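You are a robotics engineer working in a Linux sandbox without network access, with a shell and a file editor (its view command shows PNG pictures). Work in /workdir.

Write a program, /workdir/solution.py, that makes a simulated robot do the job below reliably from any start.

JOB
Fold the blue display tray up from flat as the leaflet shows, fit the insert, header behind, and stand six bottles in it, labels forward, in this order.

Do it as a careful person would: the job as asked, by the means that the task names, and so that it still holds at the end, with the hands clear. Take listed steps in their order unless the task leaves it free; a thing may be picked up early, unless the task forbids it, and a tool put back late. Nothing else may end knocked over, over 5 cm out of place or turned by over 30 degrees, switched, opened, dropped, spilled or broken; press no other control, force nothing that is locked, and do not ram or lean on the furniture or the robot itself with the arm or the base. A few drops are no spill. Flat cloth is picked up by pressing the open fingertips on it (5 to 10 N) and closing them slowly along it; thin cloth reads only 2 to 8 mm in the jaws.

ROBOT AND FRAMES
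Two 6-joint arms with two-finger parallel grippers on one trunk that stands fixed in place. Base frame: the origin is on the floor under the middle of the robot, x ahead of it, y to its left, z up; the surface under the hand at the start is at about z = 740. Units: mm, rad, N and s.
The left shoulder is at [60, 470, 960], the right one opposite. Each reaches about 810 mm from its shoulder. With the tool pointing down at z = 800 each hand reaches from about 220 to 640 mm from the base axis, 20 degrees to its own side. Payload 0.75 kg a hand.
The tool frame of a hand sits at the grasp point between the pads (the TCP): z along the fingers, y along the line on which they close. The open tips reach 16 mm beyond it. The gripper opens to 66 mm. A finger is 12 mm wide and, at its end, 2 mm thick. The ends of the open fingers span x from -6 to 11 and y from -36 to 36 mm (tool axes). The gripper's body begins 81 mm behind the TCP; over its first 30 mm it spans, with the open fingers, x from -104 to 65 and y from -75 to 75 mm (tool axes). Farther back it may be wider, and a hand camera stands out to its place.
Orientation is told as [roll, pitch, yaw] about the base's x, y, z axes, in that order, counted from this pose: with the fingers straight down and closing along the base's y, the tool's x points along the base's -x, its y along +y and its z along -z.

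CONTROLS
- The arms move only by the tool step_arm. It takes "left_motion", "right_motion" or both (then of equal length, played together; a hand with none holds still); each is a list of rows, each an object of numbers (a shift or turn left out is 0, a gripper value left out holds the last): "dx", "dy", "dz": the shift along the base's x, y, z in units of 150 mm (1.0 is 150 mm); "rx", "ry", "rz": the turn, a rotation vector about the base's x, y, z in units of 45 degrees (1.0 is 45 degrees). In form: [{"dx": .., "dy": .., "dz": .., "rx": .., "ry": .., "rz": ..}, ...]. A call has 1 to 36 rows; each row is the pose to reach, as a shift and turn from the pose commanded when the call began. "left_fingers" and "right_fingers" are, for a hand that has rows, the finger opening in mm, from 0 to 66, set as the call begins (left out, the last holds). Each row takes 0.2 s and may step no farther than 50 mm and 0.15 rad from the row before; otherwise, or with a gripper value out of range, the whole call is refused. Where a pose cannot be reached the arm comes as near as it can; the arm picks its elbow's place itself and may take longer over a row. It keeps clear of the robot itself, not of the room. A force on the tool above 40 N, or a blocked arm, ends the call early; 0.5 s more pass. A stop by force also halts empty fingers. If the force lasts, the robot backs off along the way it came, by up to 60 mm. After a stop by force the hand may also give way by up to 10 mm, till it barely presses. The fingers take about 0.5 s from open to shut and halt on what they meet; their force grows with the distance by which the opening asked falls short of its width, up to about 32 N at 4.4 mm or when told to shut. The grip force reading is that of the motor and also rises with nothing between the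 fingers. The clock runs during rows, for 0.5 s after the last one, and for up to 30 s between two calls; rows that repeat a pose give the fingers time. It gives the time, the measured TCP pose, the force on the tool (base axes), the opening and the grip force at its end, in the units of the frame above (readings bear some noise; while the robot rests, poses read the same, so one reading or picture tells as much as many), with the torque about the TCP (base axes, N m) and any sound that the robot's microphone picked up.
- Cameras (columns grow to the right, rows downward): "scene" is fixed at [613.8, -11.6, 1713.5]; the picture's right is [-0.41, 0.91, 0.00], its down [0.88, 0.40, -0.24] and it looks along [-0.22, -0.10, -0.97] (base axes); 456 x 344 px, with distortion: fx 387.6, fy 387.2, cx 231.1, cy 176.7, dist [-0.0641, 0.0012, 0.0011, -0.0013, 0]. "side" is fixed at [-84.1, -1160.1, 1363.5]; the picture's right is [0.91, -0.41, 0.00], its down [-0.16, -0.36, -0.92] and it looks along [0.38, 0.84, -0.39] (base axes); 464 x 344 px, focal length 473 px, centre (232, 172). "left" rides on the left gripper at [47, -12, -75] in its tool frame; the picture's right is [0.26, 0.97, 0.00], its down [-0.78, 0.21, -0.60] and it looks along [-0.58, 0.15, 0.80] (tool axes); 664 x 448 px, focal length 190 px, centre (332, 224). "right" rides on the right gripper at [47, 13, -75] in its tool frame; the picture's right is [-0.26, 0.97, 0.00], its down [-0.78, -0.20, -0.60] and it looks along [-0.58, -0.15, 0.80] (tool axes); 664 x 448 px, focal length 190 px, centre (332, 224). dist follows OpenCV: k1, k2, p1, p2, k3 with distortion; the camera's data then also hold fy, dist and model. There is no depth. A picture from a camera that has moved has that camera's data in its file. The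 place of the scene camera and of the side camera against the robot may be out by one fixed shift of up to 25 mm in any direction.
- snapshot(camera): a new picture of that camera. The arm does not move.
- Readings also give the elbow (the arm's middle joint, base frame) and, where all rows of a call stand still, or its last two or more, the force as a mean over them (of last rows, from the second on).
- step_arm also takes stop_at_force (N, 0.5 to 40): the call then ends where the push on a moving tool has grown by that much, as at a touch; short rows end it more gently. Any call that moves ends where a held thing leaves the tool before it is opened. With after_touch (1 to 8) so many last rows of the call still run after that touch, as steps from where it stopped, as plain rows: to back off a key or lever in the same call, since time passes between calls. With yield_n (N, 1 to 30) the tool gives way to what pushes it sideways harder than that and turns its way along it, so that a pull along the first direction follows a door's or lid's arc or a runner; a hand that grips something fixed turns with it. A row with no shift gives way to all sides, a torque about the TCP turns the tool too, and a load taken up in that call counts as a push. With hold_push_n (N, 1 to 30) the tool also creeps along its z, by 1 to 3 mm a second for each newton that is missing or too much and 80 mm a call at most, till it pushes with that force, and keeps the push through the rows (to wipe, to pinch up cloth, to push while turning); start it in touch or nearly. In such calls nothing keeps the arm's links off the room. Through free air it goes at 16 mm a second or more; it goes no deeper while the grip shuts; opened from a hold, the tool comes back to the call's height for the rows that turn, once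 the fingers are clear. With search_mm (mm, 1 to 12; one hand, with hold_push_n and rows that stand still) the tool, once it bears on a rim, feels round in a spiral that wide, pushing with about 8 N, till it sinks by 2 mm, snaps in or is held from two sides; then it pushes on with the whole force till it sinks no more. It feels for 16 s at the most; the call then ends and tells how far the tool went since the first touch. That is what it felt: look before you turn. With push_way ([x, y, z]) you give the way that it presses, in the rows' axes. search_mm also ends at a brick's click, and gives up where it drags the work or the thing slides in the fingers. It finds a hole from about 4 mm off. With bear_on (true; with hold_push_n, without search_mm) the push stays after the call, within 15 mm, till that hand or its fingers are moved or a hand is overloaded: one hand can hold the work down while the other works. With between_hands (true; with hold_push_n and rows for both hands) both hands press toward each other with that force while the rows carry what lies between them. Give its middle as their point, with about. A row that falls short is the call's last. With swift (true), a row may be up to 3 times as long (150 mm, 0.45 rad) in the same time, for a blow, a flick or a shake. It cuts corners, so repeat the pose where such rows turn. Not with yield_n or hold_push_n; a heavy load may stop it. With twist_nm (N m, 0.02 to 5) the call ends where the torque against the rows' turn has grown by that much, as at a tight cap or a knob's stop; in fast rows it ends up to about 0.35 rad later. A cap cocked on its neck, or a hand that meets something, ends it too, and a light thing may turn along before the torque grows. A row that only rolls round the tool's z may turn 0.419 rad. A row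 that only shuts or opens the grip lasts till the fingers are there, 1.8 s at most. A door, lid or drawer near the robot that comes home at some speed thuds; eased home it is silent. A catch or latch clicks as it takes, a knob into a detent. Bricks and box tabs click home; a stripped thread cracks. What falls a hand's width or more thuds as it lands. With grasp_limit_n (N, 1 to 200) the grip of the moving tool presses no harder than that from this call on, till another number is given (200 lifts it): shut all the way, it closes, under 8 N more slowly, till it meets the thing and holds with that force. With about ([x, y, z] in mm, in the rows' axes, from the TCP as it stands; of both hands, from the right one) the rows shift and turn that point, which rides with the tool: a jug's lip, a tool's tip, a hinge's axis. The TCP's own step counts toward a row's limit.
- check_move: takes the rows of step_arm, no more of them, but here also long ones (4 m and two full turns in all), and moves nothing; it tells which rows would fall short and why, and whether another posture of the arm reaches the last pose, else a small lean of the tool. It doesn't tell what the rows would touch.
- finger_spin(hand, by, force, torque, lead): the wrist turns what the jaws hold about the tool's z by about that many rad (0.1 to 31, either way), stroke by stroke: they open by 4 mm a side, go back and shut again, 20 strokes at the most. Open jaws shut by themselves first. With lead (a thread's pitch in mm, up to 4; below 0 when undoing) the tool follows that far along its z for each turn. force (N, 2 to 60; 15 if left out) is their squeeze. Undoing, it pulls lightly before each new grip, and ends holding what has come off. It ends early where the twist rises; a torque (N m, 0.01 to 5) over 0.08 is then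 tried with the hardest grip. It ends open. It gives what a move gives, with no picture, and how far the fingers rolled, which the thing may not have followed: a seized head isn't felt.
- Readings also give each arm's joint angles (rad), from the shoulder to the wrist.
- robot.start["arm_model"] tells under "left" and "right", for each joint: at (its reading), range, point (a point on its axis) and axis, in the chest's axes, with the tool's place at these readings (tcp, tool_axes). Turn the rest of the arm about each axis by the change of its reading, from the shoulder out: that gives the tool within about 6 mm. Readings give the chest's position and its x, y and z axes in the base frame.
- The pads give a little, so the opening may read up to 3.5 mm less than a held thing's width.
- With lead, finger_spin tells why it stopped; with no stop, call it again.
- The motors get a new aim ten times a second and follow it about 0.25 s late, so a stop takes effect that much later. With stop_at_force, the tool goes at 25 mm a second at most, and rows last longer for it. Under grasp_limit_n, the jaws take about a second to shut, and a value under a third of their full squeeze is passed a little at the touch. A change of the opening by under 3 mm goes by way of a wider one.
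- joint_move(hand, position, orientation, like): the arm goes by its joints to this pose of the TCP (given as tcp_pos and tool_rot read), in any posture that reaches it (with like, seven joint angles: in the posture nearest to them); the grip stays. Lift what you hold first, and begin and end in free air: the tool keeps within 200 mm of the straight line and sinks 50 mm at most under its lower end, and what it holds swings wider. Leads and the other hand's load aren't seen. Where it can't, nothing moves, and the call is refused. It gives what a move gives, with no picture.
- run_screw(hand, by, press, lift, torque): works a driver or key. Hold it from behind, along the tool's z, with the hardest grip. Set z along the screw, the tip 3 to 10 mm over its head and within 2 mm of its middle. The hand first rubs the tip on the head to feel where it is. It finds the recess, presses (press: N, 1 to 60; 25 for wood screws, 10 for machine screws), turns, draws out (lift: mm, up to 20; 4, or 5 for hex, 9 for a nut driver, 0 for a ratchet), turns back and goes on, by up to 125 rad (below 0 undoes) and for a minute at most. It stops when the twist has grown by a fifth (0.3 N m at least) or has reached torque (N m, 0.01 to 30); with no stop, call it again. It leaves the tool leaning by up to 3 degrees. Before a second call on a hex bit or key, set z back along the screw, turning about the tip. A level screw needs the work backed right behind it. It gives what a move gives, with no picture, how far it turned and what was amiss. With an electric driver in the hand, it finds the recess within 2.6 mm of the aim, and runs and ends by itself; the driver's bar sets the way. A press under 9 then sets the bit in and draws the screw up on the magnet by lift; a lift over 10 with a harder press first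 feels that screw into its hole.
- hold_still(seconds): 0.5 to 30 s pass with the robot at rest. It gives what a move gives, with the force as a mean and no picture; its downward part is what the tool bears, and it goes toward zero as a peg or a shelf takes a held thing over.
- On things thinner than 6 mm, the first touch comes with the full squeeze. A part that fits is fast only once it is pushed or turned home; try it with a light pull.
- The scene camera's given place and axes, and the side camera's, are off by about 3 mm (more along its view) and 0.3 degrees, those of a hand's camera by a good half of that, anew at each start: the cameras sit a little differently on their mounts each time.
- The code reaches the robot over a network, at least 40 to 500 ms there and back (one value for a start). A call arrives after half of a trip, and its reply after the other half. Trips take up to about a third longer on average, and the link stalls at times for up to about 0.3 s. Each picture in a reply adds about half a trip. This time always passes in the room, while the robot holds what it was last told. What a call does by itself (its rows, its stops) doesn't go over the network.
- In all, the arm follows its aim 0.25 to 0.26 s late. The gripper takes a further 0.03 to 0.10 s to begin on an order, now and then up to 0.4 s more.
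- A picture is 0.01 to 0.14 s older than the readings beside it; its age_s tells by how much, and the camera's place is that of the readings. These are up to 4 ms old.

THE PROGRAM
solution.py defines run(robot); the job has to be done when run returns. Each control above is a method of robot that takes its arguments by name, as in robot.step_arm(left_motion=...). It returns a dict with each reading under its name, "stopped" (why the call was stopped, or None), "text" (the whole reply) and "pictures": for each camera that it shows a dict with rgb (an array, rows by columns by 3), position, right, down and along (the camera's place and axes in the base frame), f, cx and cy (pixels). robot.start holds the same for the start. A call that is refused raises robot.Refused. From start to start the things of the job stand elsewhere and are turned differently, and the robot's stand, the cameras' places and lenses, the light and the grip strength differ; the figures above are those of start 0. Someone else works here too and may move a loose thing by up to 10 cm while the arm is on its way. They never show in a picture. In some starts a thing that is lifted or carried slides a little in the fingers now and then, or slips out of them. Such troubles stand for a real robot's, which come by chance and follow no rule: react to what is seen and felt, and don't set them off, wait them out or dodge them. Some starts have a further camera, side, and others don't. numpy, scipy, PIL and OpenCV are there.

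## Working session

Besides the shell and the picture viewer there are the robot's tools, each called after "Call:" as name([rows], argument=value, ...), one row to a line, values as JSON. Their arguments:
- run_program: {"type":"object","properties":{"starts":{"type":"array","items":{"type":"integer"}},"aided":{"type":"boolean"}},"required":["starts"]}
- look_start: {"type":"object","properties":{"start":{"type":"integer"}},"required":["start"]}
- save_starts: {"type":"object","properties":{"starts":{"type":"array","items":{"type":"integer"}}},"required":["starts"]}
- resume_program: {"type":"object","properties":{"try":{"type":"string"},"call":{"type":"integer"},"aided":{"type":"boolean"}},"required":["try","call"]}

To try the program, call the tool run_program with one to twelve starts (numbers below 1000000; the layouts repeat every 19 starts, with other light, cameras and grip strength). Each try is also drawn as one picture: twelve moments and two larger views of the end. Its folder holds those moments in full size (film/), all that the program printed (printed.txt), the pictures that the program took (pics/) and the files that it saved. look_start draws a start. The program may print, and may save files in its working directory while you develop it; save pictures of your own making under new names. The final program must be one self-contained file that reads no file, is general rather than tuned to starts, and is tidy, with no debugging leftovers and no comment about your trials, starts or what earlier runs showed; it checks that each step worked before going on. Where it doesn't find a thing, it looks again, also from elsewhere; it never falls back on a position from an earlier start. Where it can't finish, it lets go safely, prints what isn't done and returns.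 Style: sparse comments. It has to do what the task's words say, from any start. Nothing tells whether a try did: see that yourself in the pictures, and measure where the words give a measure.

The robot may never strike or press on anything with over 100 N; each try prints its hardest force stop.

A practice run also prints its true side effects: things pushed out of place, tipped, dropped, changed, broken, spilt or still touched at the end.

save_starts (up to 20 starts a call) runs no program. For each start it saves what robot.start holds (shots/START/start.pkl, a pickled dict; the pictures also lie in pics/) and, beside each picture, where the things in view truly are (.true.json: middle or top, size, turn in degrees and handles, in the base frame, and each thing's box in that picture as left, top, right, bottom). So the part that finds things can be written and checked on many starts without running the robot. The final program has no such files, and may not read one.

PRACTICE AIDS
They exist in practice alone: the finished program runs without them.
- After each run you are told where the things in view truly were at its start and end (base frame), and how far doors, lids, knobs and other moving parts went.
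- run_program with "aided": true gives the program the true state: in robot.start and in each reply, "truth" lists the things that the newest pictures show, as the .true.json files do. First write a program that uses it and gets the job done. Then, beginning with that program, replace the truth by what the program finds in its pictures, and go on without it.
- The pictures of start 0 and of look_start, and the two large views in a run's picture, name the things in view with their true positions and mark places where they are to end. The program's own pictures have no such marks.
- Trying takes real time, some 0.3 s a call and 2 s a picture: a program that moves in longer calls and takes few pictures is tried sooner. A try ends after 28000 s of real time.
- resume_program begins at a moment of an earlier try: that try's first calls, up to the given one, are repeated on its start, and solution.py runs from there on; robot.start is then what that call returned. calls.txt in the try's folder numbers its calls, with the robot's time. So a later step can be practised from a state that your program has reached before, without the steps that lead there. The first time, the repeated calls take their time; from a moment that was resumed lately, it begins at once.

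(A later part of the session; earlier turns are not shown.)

```bash
cd /workdir; cat src/a_base.py src/b_cam.py src/c_hand.py
```

```text
import contextlib
import copy
import functools
import itertools

import numpy as np
import cv2
from scipy.ndimage import map_coordinates
from scipy.optimize import least_squares
from scipy.spatial.transform import Rotation

TABLE = 740.0
CARD = 1.6
UP = np.array([0.0, 0.0, 1.0])
DOWN = np.diag([-1.0, 1.0, -1.0])
rad = np.radians


class Failed(Exception):
    """A step did not work."""


class Slipped(Failed):
    """What the fingers touched has left them."""


def rx(a):
    c, s = np.cos(a), np.sin(a)
    return np.array([[1, 0, 0], [0, c, -s], [0, s, c]])


def ry(a):
    c, s = np.cos(a), np.sin(a)
    return np.array([[c, 0, s], [0, 1, 0], [-s, 0, c]])


def rz(a):
    c, s = np.cos(a), np.sin(a)
    return np.array([[c, -s, 0], [s, c, 0], [0, 0, 1]])


def expm(v):
    return cv2.Rodrigues(np.array(v, float))[0]


def logm(R):
    return Rotation.from_matrix(R).as_rotvec()


def vec(*v):
    return np.array(v, float)


def unit(v):
    return np.asarray(v, float) / np.linalg.norm(v)


def wrap(a):
    return (a + np.pi) % (2 * np.pi) - np.pi


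def heading(R):
    return np.arctan2(R[1, 0], R[0, 0])


def jacobian(f, x, steps):
    f0 = f(x)
    return f0, np.array([(f(x + d) - f0) / h for d, h in zip(np.diag(steps), steps)]).T


# ---------------------------------------------------------------- kinematics

SHOULDER = {"left": vec(60, 470, 960), "right": vec(60, -470, 960)}
UPPER, FORE, HAND = vec(60, 0, 300), 300.0, 199.8
Q_LOW = vec(-3.0, -1.75, 0.33, -2.95, -1.75, -2.95)
Q_HIGH = vec(3.0, 1.19, 3.0, 2.95, 2.12, 2.95)
TIP = vec(4.0, 0.0, 16.0)


def chain(side, q):
    """Elbow, wrist and tool rotation."""
    base = rz(q[0])
    elbow = SHOULDER[side] + base @ ry(q[1]) @ UPPER
    fore = base @ ry(q[1] + q[2])
    return elbow, elbow + fore[:, 2] * FORE, fore @ rz(q[3]) @ ry(q[4]) @ rz(q[5])


def forward(side, q):
    _, wrist, R = chain(side, q)
    return wrist + R[:, 2] * HAND, R


def inverse(side, p, R, near=None):
    w = p - R[:, 2] * HAND - SHOULDER[side]
    upper, bend = np.linalg.norm(UPPER), np.arctan2(UPPER[0], UPPER[2])
    e = np.arccos(np.clip((w @ w - upper ** 2 - FORE ** 2) / (2 * upper * FORE), -1, 1))
    q0 = np.arctan2(w[1], w[0])
    q1 = np.arctan2(np.hypot(w[0], w[1]), w[2]) - np.arctan2(FORE * np.sin(e), upper + FORE * np.cos(e)) - bend
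    M = (rz(q0) @ ry(q1 + e + bend)).T @ R
    q = vec(q0, q1, e + bend, np.arctan2(M[1, 2], M[0, 2]), np.arccos(np.clip(M[2, 2], -1, 1)),
            np.arctan2(M[2, 1], -M[2, 0]))
    if near is not None:
        other = vec(*q[:3], wrap(q[3] + np.pi), -q[4], wrap(q[5] + np.pi))
        if np.abs(other - near)[3:5].sum() < np.abs(q - near)[3:5].sum():
            return other
    return q


def in_range(q, margin=0.0):
    return bool(np.all(q > Q_LOW + margin) and np.all(q < Q_HIGH - margin))


def gravity(side, q):
    """Rough torques of the arm's own weight on shoulder, elbow, roll and pitch joints (N m)."""
    elbow, wrist, R = chain(side, q)
    across, fore = rz(q[0])[:, 1], (wrist - elbow) / FORE
    pitch = (rz(q[0]) @ ry(q[1] + q[2]) @ rz(q[3]))[:, 1]
    hand = wrist + R[:, 2] * 90
    arms = [0.4 * (elbow - SHOULDER[side]) + 0.9 * ((elbow + wrist) / 2 + hand - 2 * SHOULDER[side]),
            0.9 * ((wrist - elbow) / 2 + hand - elbow), 0.9 * (hand - wrist), 0.9 * (hand - wrist)]
    return vec(*[0.00981 * (a[0] * ax[1] - a[1] * ax[0]) for a, ax in zip(arms, (across, across, fore, pitch))])


# joint zeros, sag under the arm's weight, tool offset, base offset
CAL_SD = np.r_[[0.015] * 3, [0.05] * 3, [0.003, 0.004, 0.015, 0.015], [1.5] * 3, [0.02] * 3, [2.5] * 3, [0.004] * 3]


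def actual(side, q, cal):
    """Where the tool really is when the joints read q."""
    q = q + cal[:6]
    q[1:5] += cal[6:10] * gravity(side, q)
    p, R = forward(side, q)
    tilt = expm(cal[19:22])
    return SHOULDER[side] + tilt @ (p + R @ cal[10:13] - SHOULDER[side]) + cal[16:19], tilt @ R @ expm(cal[13:16])


# ---------------------------------------------------------------- cameras

def nominal_mount(side):
    s = 1 if side == "right" else -1
    u, _, v = np.linalg.svd(np.array([[-0.256 * s, 0.9667, 0], [-0.7755, -0.2055 * s, -0.597],
                                      [-0.5771, -0.1528 * s, 0.8023]]).T)
    return vec(47.2, 12.5 * s, -75), u @ v


def ramp(v, low, high):
    return np.clip((v - low) / (high - low), 0, 1)


def grid(xs, ys, step, z):
    x, y = np.meshgrid(np.arange(*xs, step), np.arange(*ys, step), indexing="ij")
    return np.stack([x, y, np.full(x.shape, z)], -1).astype(float)


def circle(radius, count, z=0.0):
    a = np.arange(count) * 2 * np.pi / count
    return np.c_[radius * np.cos(a), radius * np.sin(a), np.full(count, z)]


class View:
    """A picture with its camera's pose."""

    def __init__(self, pic, p=None, R=None):
        self.rgb = np.asarray(pic["rgb"])
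        self.f, self.c = vec(pic["f"], pic.get("fy", pic["f"])), vec(pic["cx"] - 0.5, pic["cy"] - 0.5)
        self.dist = pic.get("dist")
        self.p = np.array(pic["position"], float) if p is None else p
        self.R = np.column_stack([pic["right"], pic["down"], pic["along"]]) if R is None else R
        self.soft = cv2.GaussianBlur(self.rgb.astype(np.float32), (0, 0), 0.6)
        self.h, self.w = self.rgb.shape[:2]
        self.free = np.ones((self.h, self.w), np.float32)

    def project(self, X, p=None, R=None):
        Y = (X - (self.p if p is None else p)) @ (self.R if R is None else R)
        u = Y[..., :2] / np.maximum(Y[..., 2:], 1e-3)
        if self.dist is not None:
            r = np.minimum((u * u).sum(-1, keepdims=True), 2.0)
            u = u * (1 + r * (self.dist[0] + r * self.dist[1]))
        return u * self.f + self.c

    def rays(self, u):
        v = d = (np.asarray(u, float) - self.c) / self.f
        if self.dist is not None:
            for _ in range(4):
                r = (v * v).sum(-1, keepdims=True)
                v = d / (1 + r * (self.dist[0] + r * self.dist[1]))
        return np.concatenate([v, np.ones_like(v[..., :1])], -1) @ self.R.T

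    def on_plane(self, u, z):
        d = self.rays(u)
        return self.p + d * (z - self.p[2]) / np.minimum(d[..., 2:], -1e-6)

    def sample(self, image, u, order=1):
        u = np.clip(u, -10, 5000)
        if image.ndim == 3:
            return np.stack([self.sample(image[..., k], u, order) for k in range(image.shape[2])], -1)
        return map_coordinates(image, [u[..., 1], u[..., 0]], order=order, cval=0)

    def at(self, image, X):
        """The image's values at these points of the room; 0 where they are not in view."""
        u = np.round(self.project(X)).clip(-1, 5000).astype(int)
        seen = (u >= 0).all(-1) & (u < (self.w, self.h)).all(-1)
        return (image * self.free)[u[..., 1] * seen, u[..., 0] * seen] * seen

    def crop(self, X, margin):
        part, u = copy.copy(self), self.project(X)
        low = np.clip(u.min(0) - margin, 0, (self.w - 16, self.h - 16)).astype(int)
        high = np.clip(u.max(0) + margin, low + 16, (self.w, self.h)).astype(int)
        box = slice(low[1], high[1]), slice(low[0], high[0])
        part.rgb, part.soft, part.free, part.c = self.rgb[box], self.soft[box], self.free[box], self.c - low
        part.w, part.h, part.table = *(high - low), self.table
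        return part

    def table(self):
        """The colour of the bare table."""
        X = grid((280, 620), (-560, 520), 10, TABLE).reshape(-1, 3)
        colours = np.stack([self.at(self.soft[..., k], X) for k in range(3)], 1)
        colours = colours[(colours[:, 0] > 90) & (colours[:, 2] < 1.5 * colours[:, 0])]
        return np.median(colours, 0) if len(colours) > 20 else vec(170, 180, 200)

    def blueness(self):
        return (self.soft[..., 2] - self.soft[..., 0]) / (self.soft[..., 2] + self.soft[..., 0] + 20)

    def warmth(self):
        return (self.table[2] - self.table[0]) / (self.table[2] + self.table[0] + 20) - self.blueness()

    def greenness(self):
        r, g, b = np.moveaxis(self.soft / self.table, -1, 0)
        return ramp((g - np.maximum(r, b)) / (g + 0.1), 0.05, 0.22)


def peak(score, strength):
    """Sub-sample place of each row's best score."""
    k = np.clip(score.argmax(1), 1, score.shape[1] - 2)
    i = np.arange(len(k))
    a, b, c = strength[i, k - 1], strength[i, k], strength[i, k + 1]
    return k + np.clip(0.5 * (a - c) / np.minimum(a - 2 * b + c, -1e-3), -1, 1)


def robust_fit(residual, x, steps, prior_sd, scale, sd=1.0, rounds=4):
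    """Gauss-Newton with Cauchy weights and a prior at zero; gives x, residuals, information."""
    for _ in range(rounds):
        r, J = jacobian(residual, x, steps)
        w = 1 / (1 + (r / scale) ** 2) / sd ** 2
        info = J.T @ (J * w[:, None])
        x = x - np.linalg.solve(info + np.diag(prior_sd ** -2.0), J.T @ (w * r) + x / prior_sd ** 2)
    return x, residual(x), info


def fit_mount(pic, side, width):
    """The camera's place on its hand, from the outline of the fingers in its picture."""
    p0, R0 = nominal_mount(side)
    view = View(pic, p0, R0)
    corners = np.array([[9.2, 0, 16.15], [-1.05, 0, 16.15], [-25.2, 6.3, -55], [21, 25, -42]])
    kind = np.repeat([0, 1, 2], [4, 20, 14])
    part = np.r_[np.linspace(0.25, 0.75, 4), np.linspace(0.05, 0.75, 20), np.linspace(0.04, 0.6, 14)]
    a, b = corners[[0, 1, 0]][kind], corners[[1, 2, 3]][kind]
    X, T = a + (b - a) * part[:, None] + [0, width / 2, 0], (b - a) * 0.01
    X, T = np.vstack([X, X * [1, -1, 1]]), np.vstack([T, T * [1, -1, 1]])
    outward = np.r_[np.where(kind == 2, 1, -1), np.where(kind == 2, -1, 1)]
    x = np.zeros(6)

    def seen(x, X):
        return view.project(X, p0 + x[:3], expm(x[3:]) @ R0)

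    for reach in (12, 7, 3, 2):
        u = seen(x, X)
        t = seen(x, X + T) - u
        n = np.c_[t[:, 1], -t[:, 0]] * (outward / np.linalg.norm(t, axis=1))[:, None]
        s = np.arange(-reach - 3, reach + 3.1, 0.25)
        v = view.sample(view.soft[..., 2], u[:, None] + n[:, None] * s[:, None])
        rise = v[:, 14:-10] - v[:, 10:-14]
        score = rise * (v[:, :-24] < 0.62 * v[:, 24:])
        ok = score.max(1) > 8
        goal = u + n * (0.25 * peak(score, rise) - reach)[:, None]
        x, _, _ = robust_fit(lambda x: ((seen(x, X) - goal) * n).sum(1)[ok], x, [0.01] * 3 + [1e-5] * 3,
                             vec(2, 2, 2.5, 0.003, 0.003, 0.003), reach / 4, 0.6)
    return p0 + x[:3], expm(x[3:]) @ R0


def finger_mask(view, mount, width):
    """1 where the hand's own fingers do not cover the picture."""
    free = np.ones((view.h, view.w), np.uint8)
    tip = [[9.2, 0, 16.2], [-1.1, 0, 16.2]]
    bars = (tip + [[-25.5, 6.3, -55], [-25.5, 27, -55], [-17, 6, -55], [0, 0, 0]],
            tip + [[21, 25, -42], [22, 4, -42], [15, 4, -45], [0, 0, 0]],
            [[x, y, z] for y in (4.5, 26) for x, z in ((21, -41), (26.5, -46), (28, -53), (25, -64), (14, -48), (14, -64))],
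            [[x, y, z] for y in (5, 26) for x, z in ((-26, -54), (25, -59), (25, -80), (-5, -80), (-26, -66))])
    for bar in bars:
        for s in (1, -1):
            u = view.project((np.array(bar) + [0, width / 2, 0]) * [1, s, 1], *mount)
            cv2.fillConvexPoly(free, cv2.convexHull(np.clip(u, -3000, 3000).astype(np.int32)), 0)
    return cv2.erode(free, np.ones((5, 5), np.uint8)).astype(np.float32)


# ---------------------------------------------------------------- hands

PLAY = vec(3.6, 11.3, 7.6, 2, 1.5, 4) * 1e-3
SAG = vec(2.4, 2.5, 14, 7) * 1e-3
GIVE = vec(4, 4, 4, 8, 4, 8) * 1e-3
HULL = np.array([(4, y, 16) for y in (-35, 35)] + [(x, y, -77) for x in (-24, 24) for y in (-77, 77)]
                + [(x, y, z) for x, z in ((66, -72), (-120, -97)) for y in (-26, 26)], float)


def pieces(a, b, step, turn):
    return int(np.ceil(max(1, np.linalg.norm(b[0] - a[0]) / step, np.linalg.norm(logm(b[1] @ a[1].T)) / turn)))


def between(a, b, n):
    spin = logm(b[1] @ a[1].T)
    return [(a[0] + (b[0] - a[0]) * k / n, expm(spin * k / n) @ a[1]) for k in range(1, n + 1)]


class Hand:
    """One arm. Poses are true poses; friction and sag in the joints are made up for."""

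    def __init__(self, robot, side):
        self.robot, self.side = robot, side
        self.sign = 1 if side == "right" else -1
        self.cal = np.zeros(len(CAL_SD))
        self.q = None
        self.read(robot.start)
        p, R = forward(side, self.q - np.r_[0, SAG * gravity(side, self.q), 0])
        self.command, self.goal = (p, DOWN if np.linalg.norm(logm(R @ DOWN.T)) < 0.04 else R), self.q.copy()
        self.way = np.zeros(6)
        self.push, self.contact, self.loading = np.zeros(3), TIP, False
        self.mount = fit_mount(robot.start["pictures"][side], side, self.width)

    def read(self, reply):
        side = self.side
        joints = np.array(reply[side + "_joint angles"])[[0, 1, 3, 4, 5, 6]] * [self.sign, 1, 1, self.sign, 1, self.sign]
        R = Rotation.from_euler("xyz", reply[side + "_tool_rot"]).as_matrix() @ DOWN
        self.q = inverse(side, np.array(reply[side + "_tcp_pos"]), R, joints)
        self.width, self.grip = reply[side + "_width"], reply[side + "_finger_force"]
        self.force = np.array(reply[side + "_ft_force"])

    def pose(self):
        return actual(self.side, self.q, self.cal)

    def aim(self):
        return actual(self.side, self.goal, self.cal)

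    def point(self, offset=TIP):
        p, R = self.pose()
        return p + R @ offset

    def joints(self, p, R, near=None):
        """The joint readings at which the tool is truly at this pose."""
        q = inverse(self.side, p, R, near)
        for _ in range(4):
            (pr, Rr), (pa, Ra) = forward(self.side, q), actual(self.side, q, self.cal)
            q = inverse(self.side, pr + p - pa, R @ Ra.T @ Rr, q)
        return q

    def room(self, *poses):
        """How far the joints stay from their limits, and the wrist from being straight, in all these poses."""
        Q = np.array([self.joints(*pose) for pose in poses])
        return min((Q - Q_LOW).min(), (Q_HIGH - Q).min(), Q[:, 4].min() - 0.2, 1.9 - abs(Q[:, 3]).max())

    def plan(self, poses, step=30.0, turn=0.12):
        """Joint goals along straight lines through the poses."""
        last, goals = self.aim(), [self.goal]
        for pose in poses:
            for p, R in between(last, pose, pieces(last, pose, step, turn)):
                goals.append(self.joints(p, R, goals[-1]))
                if not in_range(goals[-1], -0.03):
                    raise Failed(f"the {self.side} arm cannot reach {np.round(p)}")
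            last = pose
        return goals[1:]

    def route(self, p, R, clear=0.0, load=()):
        """Poses on a way up, across and down; across, no part of the hand or its load is lower than clear."""
        hull = np.vstack([HULL, *load])

        def raised(p, R):
            return p + UP * max(TABLE + clear - (p[2] + hull @ R[2]).min(), 0), R

        first, last = raised(*self.aim()), raised(p, R)
        q0, q1 = self.joints(*first, self.goal), self.joints(*last)
        w0, w1 = chain(self.side, q0)[1], chain(self.side, q1)[1]
        n, poses = int(max(abs(q1 - q0)[3:].max() / 0.3, np.linalg.norm(w1 - w0) / 90)) + 1, [first]
        for t in np.arange(1, n) / n:
            q = inverse(self.side, w0 + (w1 - w0) * t - UP * HAND, DOWN)
            q[3:] = (q0 + (q1 - q0) * t)[3:]
            poses.append(raised(*actual(self.side, q, self.cal)))
        return poses + [last, (p, R)]

    def torques(self, q):
        """What the joints must add (N m) for the hand to push with the force wanted."""
        def work(q):
            p, R = forward(self.side, q)
            return (p + R @ self.contact) @ self.push / 1000
        return jacobian(work, q, np.full(6, 1e-5))[1] if self.push.any() else np.zeros(6)

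    def bear(self, force=(0, 0, 0), contact=None):
        """From the next move on, this point of the hand pushes with that force."""
        self.push, self.contact = np.array(force, float), self.contact if contact is None else contact
        self.loading = self.push.any()

    def lead(self, q):
        """The command for a joint goal; each joint is led by its sag and by its friction's dead band."""
        torque = self.torques(q)
        if self.loading:
            loaded = np.minimum(abs(torque) / 0.5, 1)
            self.way = self.way * (1 - loaded) + np.sign(torque) * loaded
        else:
            self.way = np.clip(self.way + (q - self.goal) / 0.001, -1, 1)
        self.goal, self.loading = q, False
        led = q + self.way * PLAY + torque * GIVE
        led[1:5] -= SAG * gravity(self.side, q)
        return forward(self.side, np.clip(led, Q_LOW, Q_HIGH))

    def rows(self, commands):
        (p0, R0), self.command = self.command, commands[-1]
        values = [[*(p - p0) / 150, *logm(R @ R0.T) / (np.pi / 4)] for p, R in commands]
        return [dict(zip(("dx", "dy", "dz", "rx", "ry", "rz"), map(float, v))) for v in values]

    def learn(self, focus=TIP):
        """Takes what the hand, at rest in free air, still lacks of its goal as an error of the command."""
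        (p, R), (p1, R1) = self.aim(), self.pose()
        if np.linalg.norm(logm(R @ R1.T)) < 0.02:
            p1, R1 = p1 + (R1 - R) @ focus, R
        if np.linalg.norm(p1 - p) < 30:
            self.command = self.command[0] + p1 - p, R1 @ R.T @ self.command[1]
            self.goal = self.joints(p1, R1, self.goal)

    def resync(self):
        """After a stop the command is the measured pose."""
        self.command, self.goal, self.way = forward(self.side, self.q), self.q.copy(), np.zeros(6)
        self.bear()

    def lag(self):
        """How far the fingertips stand above their goal."""
        p, R = self.aim()
        return (self.point() - p - R @ TIP)[2]

    def bearing(self, p):
        """The heading from the shoulder to a point."""
        return np.arctan2(*(p - SHOULDER[self.side])[1::-1])

    def glide(self, first, last, pivot):
        """The room and the poses of the best level way: the pivot goes straight, the hand turns about the upright."""
        a, b = (p + R @ pivot for p, R in (first, last))
        turn, ways = heading(last[1] @ first[1].T), []
        for spin in (turn, turn - 2 * np.pi * np.sign(turn + 1e-9)):
            turned = [(t, rz(spin * ramp(t, 0.15, 0.9)) @ first[1]) for t in np.linspace(0, 1, 5 + int(abs(spin) / 0.3))]
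            poses = [(a + (b - a) * t - R @ pivot, R) for t, R in turned[:-1]] + [last]
            jump = abs(np.diff([self.joints(*pose)[5] for pose in poses])).max()
            ways.append((self.room(*poses) - (jump > 2) - 0.001 * abs(spin), poses))
            if ways[0][0] > 0.05:
                break
        return max(ways, key=lambda way: way[0])

    def look(self):
        pic = self.robot.snapshot(camera=self.side)["pictures"][self.side]
        view = View(pic, *self.camera(self.q, self.cal))
        view.hand, view.q, view.free = self, self.q.copy(), finger_mask(view, self.mount, self.width)
        return view

    def camera(self, q, cal):
        p, R = actual(self.side, q, cal)
        return p + R @ self.mount[0], R @ self.mount[1]
```

```bash
cd /workdir; cat src/d2_model.py src/d3_things.py src/d_tray.py
```

```text
# ---------------------------------------------------------------- the tray as a hinged model

WALL, END = 58.45, 90.7
WALL_HEIGHT = 47.55
EAR, TOP, INNER, END_EDGE = 88.6, 138.0, 142.8, 189.1
ENDS = {1: "right", -1: "left"}
SIDES = {1: "back", -1: "front"}


def tray_panels():
    """Each panel's flat outline, which of its edges are cut, and its creases (name, point, axis) down to the floor."""
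    panels = [([(END, WALL), (-END, WALL), (-END, -WALL), (END, -WALL)], "0000", (1, 1), [])]
    for s, side in SIDES.items():
        wall = [(side, (0, WALL * s), (s, 0, 0))]
        panels.append(([(89.4, WALL), (89.4, 106), (-89.4, 106), (-89.4, WALL)], "0100", (1, s), wall))
        for e, end in ENDS.items():
            outline = [(EAR, 61.1), (139.5, 61.1), (143.5, 65.2), (143.5, 88.5), (118.3, 102.55), (EAR, 104.5)]
            panels.append((outline, "111110", (e, s), [(f"{end} {side} ear", (EAR * e, 0), (0, -e, 0))] + wall))
    for e, end in ENDS.items():
        outer, top, inner = ((f"{end} {name}", (x * e, 0), (0, -e, 0)) for name, x in (("outer", END), ("top", TOP), ("inner", INNER)))
        panels += [([(END, -59.7), (TOP, -59.7), (TOP, 59.7), (END, 59.7)], "1010", (e, 1), [outer]),
                   ([(TOP, -57), (INNER, -57), (INNER, 57), (TOP, 57)], "1010", (e, 1), [top, outer]),
                   ([(INNER, -56.7), (END_EDGE, -53.6), (END_EDGE, 53.6), (INNER, 56.7)], "1110", (e, 1), [inner, top, outer])]
        panels += [([(END_EDGE, 21), (191, 21.5), (191, 41.5), (END_EDGE, 42)], "1110", (e, s), [inner, top, outer]) for s in SIDES]
    return [(np.c_[np.array(o) * flip, np.full(len(o), CARD / 2)], cut, creases) for o, cut, flip, creases in panels]


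PANELS = tray_panels()
SLOTS = [np.array([(85, 19, CARD), (88.4, 19, CARD), (88.4, 43.6, CARD), (85, 43.6, CARD)]) * (e, s, 1) for e in ENDS for s in SIDES]
CREASES = sorted({c[0] for panel in PANELS for c in panel[2]})


class Frame:
    """A place and heading on the table."""

    def __init__(self, x, y, yaw):
        self.origin, self.yaw, self.R = vec(x, y, TABLE), yaw, rz(yaw)

    def at(self, *point):
        return self.origin + self.R @ vec(*point)

    def local(self, p):
        return (p - self.origin) @ self.R


def frame(state):
    return Frame(state["x"], state["y"], state["yaw"])


def flat_tray(x, y, yaw):
    return dict(x=x, y=y, yaw=yaw, **dict.fromkeys(CREASES, 0.0))


def tray_faces(state, eye):
    """Polygons in the base frame that face the eye, in drawing order, each with 1 for blue or 0 for bare."""
    place = frame(state)
    eye, faces, edges = place.local(eye), [], []
    shut = tuple(end for end in ENDS.values() if state[f"{end} outer"] > 0.5)
    for P, cut, creases in PANELS:
        normal = UP
        if creases and creases[0][0].startswith(shut):
            cut = ""
        for name, point, axis in creases:
            R, point = expm(vec(*axis) * state[name]), vec(*point, CARD / 2)
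            P, normal = (P - point) @ R.T + point, R @ normal
        half = normal * np.sign((eye - P[0]) @ normal) * CARD / 2
        faces.append((P + half, 1))
        if not creases and state["front"] < 1:
            faces += [(slot, 0) for slot in SLOTS]
        for a, b, is_cut in zip(P, np.roll(P, -1, 0), cut):
            out = a - P.mean(0)
            if is_cut == "1" and (out - (b - a) * (out @ (b - a)) / ((b - a) @ (b - a))) @ (eye - a) > 0:
                edges.append((np.array([a + half, b + half, b - half, a - half]), 0))
    return [(P @ place.R.T + place.origin, value) for P, value in faces + edges]


def draw(view, polygons, scale):
    """Paints convex polygons as the view would see them, at a fraction of its size."""
    fine = 3 * scale
    image = np.zeros((int(view.h * scale) * 3, int(view.w * scale) * 3), np.uint8)
    for P, value in polygons:
        depth = (P - view.p) @ view.R[:, 2] - 15
        if depth.max() <= 0:
            continue
        if depth.min() < 0:
            kept = []
            for a, b, da, db in zip(P, np.roll(P, -1, 0), depth, np.roll(depth, -1)):
                kept += [a] * int(da >= 0) + [a + (b - a) * da / (da - db + 1e-12)] * int(da * db < 0)
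            P = np.array(kept)
        u = (view.project(P) + 0.5) * fine - 0.5
        cv2.fillConvexPoly(image, cv2.convexHull(np.round(u * 16).astype(np.int32)), int(255 * value), cv2.LINE_8, 4)
    return cv2.resize(image, None, fx=1 / 3, fy=1 / 3, interpolation=cv2.INTER_AREA).astype(np.float32) / 255


def shrink(image, scale):
    h, w = image.shape[:2]
    k = round(1 / scale)
    return cv2.resize(image[:h // k * k, :w // k * k], (w // k, h // k), interpolation=cv2.INTER_AREA)


def disc(radius):
    return cv2.getStructuringElement(cv2.MORPH_ELLIPSE, (2 * radius + 1, 2 * radius + 1))


def blue_card(view):
    """How much of each pixel is blue card, and whether the pixel tells anything."""
    blue, bright = view.blueness(), view.soft[..., 2]
    solid = cv2.morphologyEx(((blue > 0.24) & (bright > 60) & (view.free > 0)).astype(np.uint8), cv2.MORPH_OPEN, disc(2))
    count, labels, stats, _ = cv2.connectedComponentsWithStats(cv2.dilate(solid, disc(4)))
    if count < 2:
        raise Failed("no blue card in view")
    near = labels == 1 + stats[1:, 4].argmax()
    high = np.median(blue[near & (solid > 0)])
    low = np.median(blue[(blue < 0.2) & (bright > 90)])
    share = np.clip(0.5 + (blue - low - 0.42 * (high - low)) / (0.7 * (high - low)), 0, 1)
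    dark = (bright < 0.62 * np.median(bright[near & (solid > 0)])) & (share < 0.7)
    dark = cv2.dilate(cv2.morphologyEx(dark.astype(np.uint8), cv2.MORPH_OPEN, disc(2)), disc(3))
    return share * near, view.free * (1 - dark) * (near | (share < 0.5))


class Match:
    """Fits named values of a model so that its drawing agrees with what the views show."""

    def __init__(self, views, shown, faces):
        self.views, self.faces = views, faces
        self.shown = [shown(view) for view in views]
        self.small = {}

    def residual(self, state, scale):
        if scale not in self.small:
            self.small[scale] = [(shrink(a.astype(np.float32), scale), shrink(b.astype(np.float32), scale) ** 4) for a, b in self.shown]
        return np.concatenate([cv2.GaussianBlur((draw(view, self.faces(state, view.p), scale) - seen) * weight, (0, 0), 0.8).ravel()
                               for view, (seen, weight) in zip(self.views, self.small[scale])])

    def cost(self, state, scale):
        r = self.residual(state, scale)
        return float(r @ r) / scale ** 2

    def scan(self, state, name, values, scale=0.5):
        return min((dict(state, **{name: v}) for v in values), key=lambda s: self.cost(s, scale))

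    def refine(self, state, names, scales=(0.125, 0.25, 0.5, 1), rounds=5):
        units = vec(*[1 if name in ("x", "y", "z") else 0.008 if name == "yaw" else 0.02 for name in names])
        for scale in scales:
            steps = units * 0.3 / scale

            def moved(d):
                return dict(state, **{name: state[name] + v for name, v in zip(names, d * steps)})

            for _ in range(rounds):
                r = self.residual(state, scale)
                J = np.array([self.residual(moved(d), scale) - r for d in np.eye(len(names))])
                used = abs(J).sum(0) > 0
                J = J[:, used]
                d = -np.linalg.solve(J @ J.T + np.eye(len(names)) * 0.05, J @ r[used])
                tries = [(float(r @ r) / scale ** 2, 0)] + [(self.cost(moved(d * k), scale), k) for k in (1, 2.5)]
                if min(tries)[1] == 2.5:
                    tries.append((self.cost(moved(d * 7), scale), 7))
                d = d * min(tries)[1]
                state = moved(d)
                if abs(d).max() < 0.3:
                    break
        return state

    def misfit(self, state):
        """Area that disagrees, as a share of the model's area in view."""
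        area = sum((draw(view, self.faces(state, view.p), 0.5) * shrink(weight.astype(np.float32), 0.5)).sum()
                   for view, (_, weight) in zip(self.views, self.shown))
        return self.cost(state, 0.5) / (4 * area + 1)


# ---------------------------------------------------------------- bottles

TALL, RADIUS = 96.0, 17.5
BOTTLE = [([(14.5, 0), (17, 2), (17.5, 9)], 1), ([(17.6, 9), (17.6, 68.3)], 0),
          ([(17.5, 68.3), (17, 72), (15, 75.5), (11.8, 78)], 1), ([(11.6, 78), (11.6, 82)], 1), ([(14, 82), (14, 95), (13, 96)], 0)]
BOTTLE = [(np.vstack([circle(r, 28, z - TALL / 2) for r, z in rings]), value) for rings, value in BOTTLE]


def standing(x, y, floor=0.0):
    return dict(x=x, y=y, z=TABLE + floor + TALL / 2, yaw=0.0, tilt=0.0)


def middle(bottle):
    return vec(bottle["x"], bottle["y"], bottle["z"])


def axes(bottle):
    return rz(bottle["yaw"]) @ ry(bottle["tilt"])


def bottle_faces(bottle, eye):
    """Hulls in drawing order, each with 1 for dark glass."""
    p, R = middle(bottle), axes(bottle)
    level = (eye - p) @ R[:, 2]
    parts = sorted(BOTTLE, key=lambda part: -abs(np.clip(level, part[0][0, 2], part[0][-1, 2]) - level))
    return [(P @ R.T + p, value) for P, value in parts]


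def glass(view):
    return ramp(view.soft[..., 2] / view.table[2], 0.72, 0.25) * ramp(view.blueness(), 0.32, 0.2)


def bottle_score(view, X, axis):
    """How much the view looks like a bottle with its middle at each of the points X."""
    facing = view.p - X
    facing -= (facing @ axis)[..., None] * axis
    facing /= np.linalg.norm(facing, axis=-1, keepdims=True) + 1e-9
    beside = np.cross(axis, facing)

    def on(image, *spots):
        return np.array([view.at(image, X + axis * (z - TALL / 2) + r * (np.cos(a) * facing + np.sin(a) * beside))
                         for r, a, z in spots])

    dark, cream = glass(view), ramp(view.warmth(), 0.02, 0.07) * ramp(view.soft[..., 0] / view.table[0], 0.5, 0.7)
    top = [(0, 0, 94)] + [(9, a, 94) for a in (0, 1.57, -1.57, 3.14)] if axis[2] > 0.5 else [(14, a, z) for a in (-0.7, 0, 0.7) for z in (86, 92)]
    shoulder = on(dark, *[(16.6, a, 72.5) for a in (-1.2, -0.8, -0.4, 0, 0.4, 0.8, 1.2)]).mean(0)
    label = on(dark, *[(17.5, a, z) for a in (-0.6, 0.6) for z in (20, 55)]).mean(0)
    around = on(dark, (25, 1.57, 75), (25, -1.57, 75)).mean(0)
    return (shoulder - on(dark, *top).mean(0) - 0.5 * around - 0.5 * label).clip(0) * on(cream, *top).mean(0)


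def spot_bottles(view, xs=(200, 700), ys=(-250, 580), floor=0.0, lying=False):
    """Scores and rough poses of what looks like bottles, the best first."""
    X = grid(xs, ys, 2.0 + lying, TABLE + floor + (RADIUS if lying else TALL / 2))
    ways = np.arange(0, 6.28, 0.2618) if lying else [0.0]
    scores = np.array([bottle_score(view, X, rz(a) @ vec(1, 0, 0) if lying else UP) for a in ways])
    score, found = cv2.GaussianBlur(scores.max(0), (0, 0), 0.8), []
    while score.max() > 0.12:
        k = np.unravel_index(score.argmax(), score.shape)
        found.append((score[k], dict(zip("xyz", X[k]), yaw=ways[scores[:, k[0], k[1]].argmax()], tilt=lying * np.pi / 2)))
        score[np.linalg.norm(X - X[k], axis=-1) < 30] = 0
    return found


def fit_bottle(view, bottle, names=("x", "y")):
    """The pose that best explains the dark glass in the view, and the misfit."""
    hull = np.vstack([P for P, _ in bottle_faces(bottle, view.p)])
    part = view.crop(hull, 24)
    for scales, reach in (((0.5,), 12), ((1,), 3)):
        hull = np.vstack([P for P, _ in bottle_faces(bottle, view.p)])
        near = cv2.dilate(draw(part, [(hull, 1)], 1), disc(reach))
        match = Match([part], lambda v: (glass(v), v.free * near), bottle_faces)
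        bottle = match.refine(bottle, names, scales, 8)
    return bottle, match.misfit(bottle)


def label_heading(view, bottle):
    """The way in which the label's green dot faces, if it is in view."""
    p, R = middle(bottle), axes(bottle)
    eye = (view.p - p) @ R
    span = np.arccos(min(RADIUS / np.hypot(*eye[:2]), 1)) - 0.1
    angles = np.arctan2(eye[1], eye[0]) + np.linspace(-span, span, 81)
    X = np.array([[(RADIUS * np.cos(a), RADIUS * np.sin(a), z - TALL / 2) for a in angles] for z in np.arange(24, 43.0)])
    green = view.at(view.greenness(), X @ R.T + p).sum(0)
    if span < 0.3 or green.sum() * span * RADIUS / 40 < 10:
        return None
    a = green @ angles / green.sum()
    way = R @ vec(np.cos(a), np.sin(a), 0)
    return np.arctan2(way[1], way[0])


# ---------------------------------------------------------------- the insert

DECK, HEADER_Y, HEADER_TOP, HOLE = 20.0, 50.3, 125.0, 18.5
HOLES = np.array([(x, y, DECK) for y in (19.8, -28.3) for x in (54, 0, -54)])
SLAB = np.array([(x * a, y * b, z) for x, y in ((83, 50.5), (78, 55.5)) for a in (1, -1) for b in (1, -1) for z in (0, DECK)])
HEADER = np.array([(x, HEADER_Y + y, z) for x in (75, -75) for y in (1, -1) for z in (DECK, HEADER_TOP)])


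def spot_insert(view, xs=(220, 760), ys=(-760, -100), floor=0.0):
    """The score and rough pose of what looks most like the insert."""
    step, pad = 3.0, 108
    xs, ys = (xs[0] - pad, xs[1] + pad), (ys[0] - pad, ys[1] + pad)

    def plane(image, z):
        return view.at(image, grid(xs, ys, step, TABLE + floor + z)).astype(np.float32)

    def mean(image, kernel):
        return cv2.filter2D(image, -1, kernel / kernel.sum())

    radius = np.hypot(*np.mgrid[-8:9, -8:9]) * step
    red, warm = plane(view.soft[..., 0], DECK), ramp(view.warmth(), 0.01, 0.05) * ramp(view.soft[..., 0] / view.table[0], 0.6, 0.8)
    rim = cv2.erode(cv2.blur(red, (2, 2)), ((radius > 21.5) & (radius < 24)).astype(np.uint8))
    hole = ramp(1 - mean(red, 1.0 * (radius < 16)) / (rim + 1), 0.0, 0.25) * (rim > 0.5 * view.table[0])
    if floor:
        hole = np.maximum(hole, bottle_score(view, grid(xs, ys, step, TABLE + floor + TALL / 2), UP).astype(np.float32))
    band = ramp(view.blueness(), 0.15, 0.3)
    cues = [(hole, HOLES, 1.0), (plane(warm, DECK), [(x, y) for x in (-77, -27, 27, 77) for y in (-50, -4, 44)], 0.2),
            (plane(band, 111), [(x, HEADER_Y) for x in (-70, -25, 25, 70)], 0.25),
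            (plane(view.greenness(), 63.5), [(0, HEADER_Y)], 1.5),
            (plane(warm, 115), [(x, HEADER_Y) for x in (-68, -25, 25, 68)], 0.25)]
    k, best = int(pad / step), (0.0, None)
    h, w = red.shape[0] - 2 * k, red.shape[1] - 2 * k
    for yaw in np.arange(-np.pi, np.pi, rad(4)):
        score = np.zeros((h, w), np.float32)
        for image, points, weight in cues:
            for i, j in np.round(np.array(points)[:, :2] @ rz(yaw)[:2, :2].T / step).astype(int) + k:
                score += weight * image[i:i + h, j:j + w]
        score = cv2.blur(score, (3, 3))
        if score.max() > best[0]:
            i, j = np.unravel_index(score.argmax(), score.shape)
            best = score.max(), (vec(xs[0] + pad + i * step, ys[0] + pad + j * step, TABLE + floor), rz(yaw))
    return best


def fit_insert(view, pose, slack=(20, 20, 0.01, 1e-4, 1e-4, 0.2), reaches=(7, 4, 2.5, 2), holes=range(6)):
    """Fits the rims of the holes; gives the pose and how many rims' worth of edge agrees."""
    p0, R0 = pose
    N = np.tile(circle(1, 32), (len(holes), 1))
    P, x = np.repeat(HOLES[list(holes)], 32, 0) + N * HOLE, np.zeros(6)

    def seen(x, P):
        return view.project(P @ (R0 @ expm(x[3:])).T + p0 + R0 @ x[:3])

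    eye = (view.p - p0) @ R0
    cross = P + (eye - P) * ((HEADER_Y - P[:, 1:2]) / (eye[1] - P[:, 1:2] + 1e-9))
    hidden = (eye[1] > HEADER_Y) & (abs(cross[:, 0]) < 80) & (cross[:, 2] < HEADER_TOP + 12)
    for reach in reaches:
        u = seen(x, P)
        t = seen(x, P + np.cross(UP, N) * 0.5) - u
        n = np.c_[t[:, 1], -t[:, 0]] / np.linalg.norm(t, axis=1)[:, None]
        n *= np.sign(((seen(x, P + N * 0.5) - u) * n).sum(1))[:, None]
        line = u[:, None] + n[:, None] * np.arange(-reach - 2, reach + 2.1, 0.5)[:, None]
        red, free = view.sample(view.soft[..., 0], line), view.sample(view.free, line)
        rise = red[:, 5:-3] - red[:, 3:-5]
        score = rise * (red[:, 8:] > 1.12 * red[:, :-8]) * (free[:, 8:] * free[:, :-8] > 0.9)
        ok = (score.max(1) > 4) & ~hidden
        if ok.sum() < 24:
            return pose, 0.0
        goal = u + n * (0.5 * peak(score, rise) - reach)[:, None]
        x, r, _ = robust_fit(lambda x: ((seen(x, P) - goal) * n).sum(1)[ok], x, [0.01] * 3 + [1e-5] * 3, vec(*slack), reach / 4)
    return (p0 + R0 @ x[:3], R0 @ expm(x[3:])), (abs(r) < 0.7).sum() / 32


def header_shown(view, pose):
    """Whether the header's green dot is seen where this pose puts it."""
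    return view.at(view.greenness(), pose[0] + (circle(9, 8) @ rx(np.pi / 2) + (0, HEADER_Y - 1, 63.5)) @ pose[1].T).mean() > 0.25


# ---------------------------------------------------------------- the flat blank

BLANK_EDGES = [((0, 106), (88, 106)), ((90, 104.4), (118.3, 102.55)), ((118.3, 102.55), (143.5, 88.5)),
               ((143.5, 88.5), (143.5, 65.2)), ((141, 56.7), (189.1, 53.6)), ((189.1, 53.6), (189.1, 43)),
               ((189.1, 20), (189.1, 0))]


def blank_outline(step=4.0):
    points, normals = [], []
    for a, b in np.array(BLANK_EDGES, float):
        t = unit(b - a)
        for s in np.arange(2, np.linalg.norm(b - a) - 1.5, step):
            for flip in ((1, 1), (1, -1), (-1, 1), (-1, -1)):
                points.append([*(a + t * s) * flip, CARD])
                normals.append([*vec(-t[1], t[0]) * flip, 0])
    return np.array(points), np.array(normals)


def blue_edges(view, X, N, T, reach, p=None, R=None):
    """Where blue card ends near the points X, searching along N: pixels, their normals, which were found."""
    u = view.project(X, p, R)
    t = view.project(X + T * 0.5, p, R) - u
    n = np.c_[t[:, 1], -t[:, 0]] / (np.linalg.norm(t, axis=1)[:, None] + 1e-9)
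    n *= np.sign(((view.project(X + N * 0.5, p, R) - u) * n).sum(1))[:, None]
    line = u[:, None] + n[:, None] * np.arange(-reach - 3, reach + 3.1, 0.5)[:, None]
    blue, red, free = (view.sample(i, line) for i in (view.blueness(), view.soft[..., 0], view.free))
    rise = red[:, 7:-5] - red[:, 5:-7]
    score = rise * ((blue[:, :-12] > 0.2) & (blue[:, 12:] < blue[:, :-12] - 0.12) & (red[:, 12:] > 60)
                    & (free[:, :-12] > 0.9) & (free[:, 12:] > 0.9))
    return u + n * (0.5 * peak(score, rise) - reach)[:, None], n, score.max(1) > 6


def sight_blank(view, pose, reaches=(30, 20, 12, 8, 5, 4, 3, 3)):
    """The camera's pose in the frame of the flat blank, with its information matrix and the share of edge found."""
    X, N = blank_outline()
    T, spin = np.cross(N, UP), rz(pose[2])
    p, R = spin.T @ (view.p - [*pose[:2], TABLE]), spin.T @ view.R
    x = np.zeros(6)
    for reach in reaches:
        pc, Rc = p + x[:3], expm(x[3:]) @ R
        P = X - np.outer(((pc - X) * N).sum(1) > 0, [0, 0, 0.9])
        goal, n, ok = blue_edges(view, P, N, T, reach, pc, Rc)
        ok &= (P - pc) @ Rc[:, 2] > 20
        if ok.sum() < 30:
            return None
        x, r, info = robust_fit(lambda x: ((view.project(P[ok], p + x[:3], expm(x[3:]) @ R) - goal[ok]) * n[ok]).sum(1),
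                                x, [0.01] * 3 + [1e-5] * 3, vec(25, 25, 25, 0.12, 0.12, 0.12), reach / 5, 1.0)
    shown = (view.sample(view.free, view.project(X, pc, Rc)) > 0.9) & ((X - pc) @ Rc[:, 2] > 20)
    return p + x[:3], expm(x[3:]) @ R, info, (abs(r) < 1).sum() / max(shown.sum(), 1)


def calibrate(hands, sightings, poses):
    """Fits both arms' errors and the blank's poses to all sightings (view, index of the pose, result)."""
    n = len(CAL_SD)
    floor = np.diag(np.r_[[0.3] * 3, [0.0012] * 3] ** 2)
    weights = [np.linalg.cholesky(np.linalg.inv(np.linalg.inv(s[2] + np.eye(6) * 1e-4) + floor)).T for _, _, s in sightings]

    def residual(x):
        out = [x[:2 * n] / np.tile(CAL_SD, 2), (x[2 * n:] - np.ravel(poses)) / 100]
        for (view, k, (ps, Rs, _, _)), W in zip(sightings, weights):
            i = hands.index(view.hand)
            p, R = view.hand.camera(view.q, x[i * n:i * n + n])
            pose = x[2 * n + 3 * k:]
            spin = rz(pose[2])
            out.append(W @ np.r_[spin.T @ (p - [*pose[:2], TABLE]) - ps, logm(spin.T @ R @ Rs.T)])
        return np.concatenate(out)

    x = np.r_[hands[0].cal, hands[1].cal, np.ravel(poses)]
    for _ in range(3):
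        r, J = jacobian(residual, x, np.full(len(x), 1e-5))
        x = x - np.linalg.lstsq(J, r, rcond=None)[0]
    hands[0].cal, hands[1].cal = x[:n], x[n:2 * n]
    return list(x[2 * n:].reshape(-1, 3)), residual(x)[2 * n + 3 * len(poses):].reshape(-1, 6)
```

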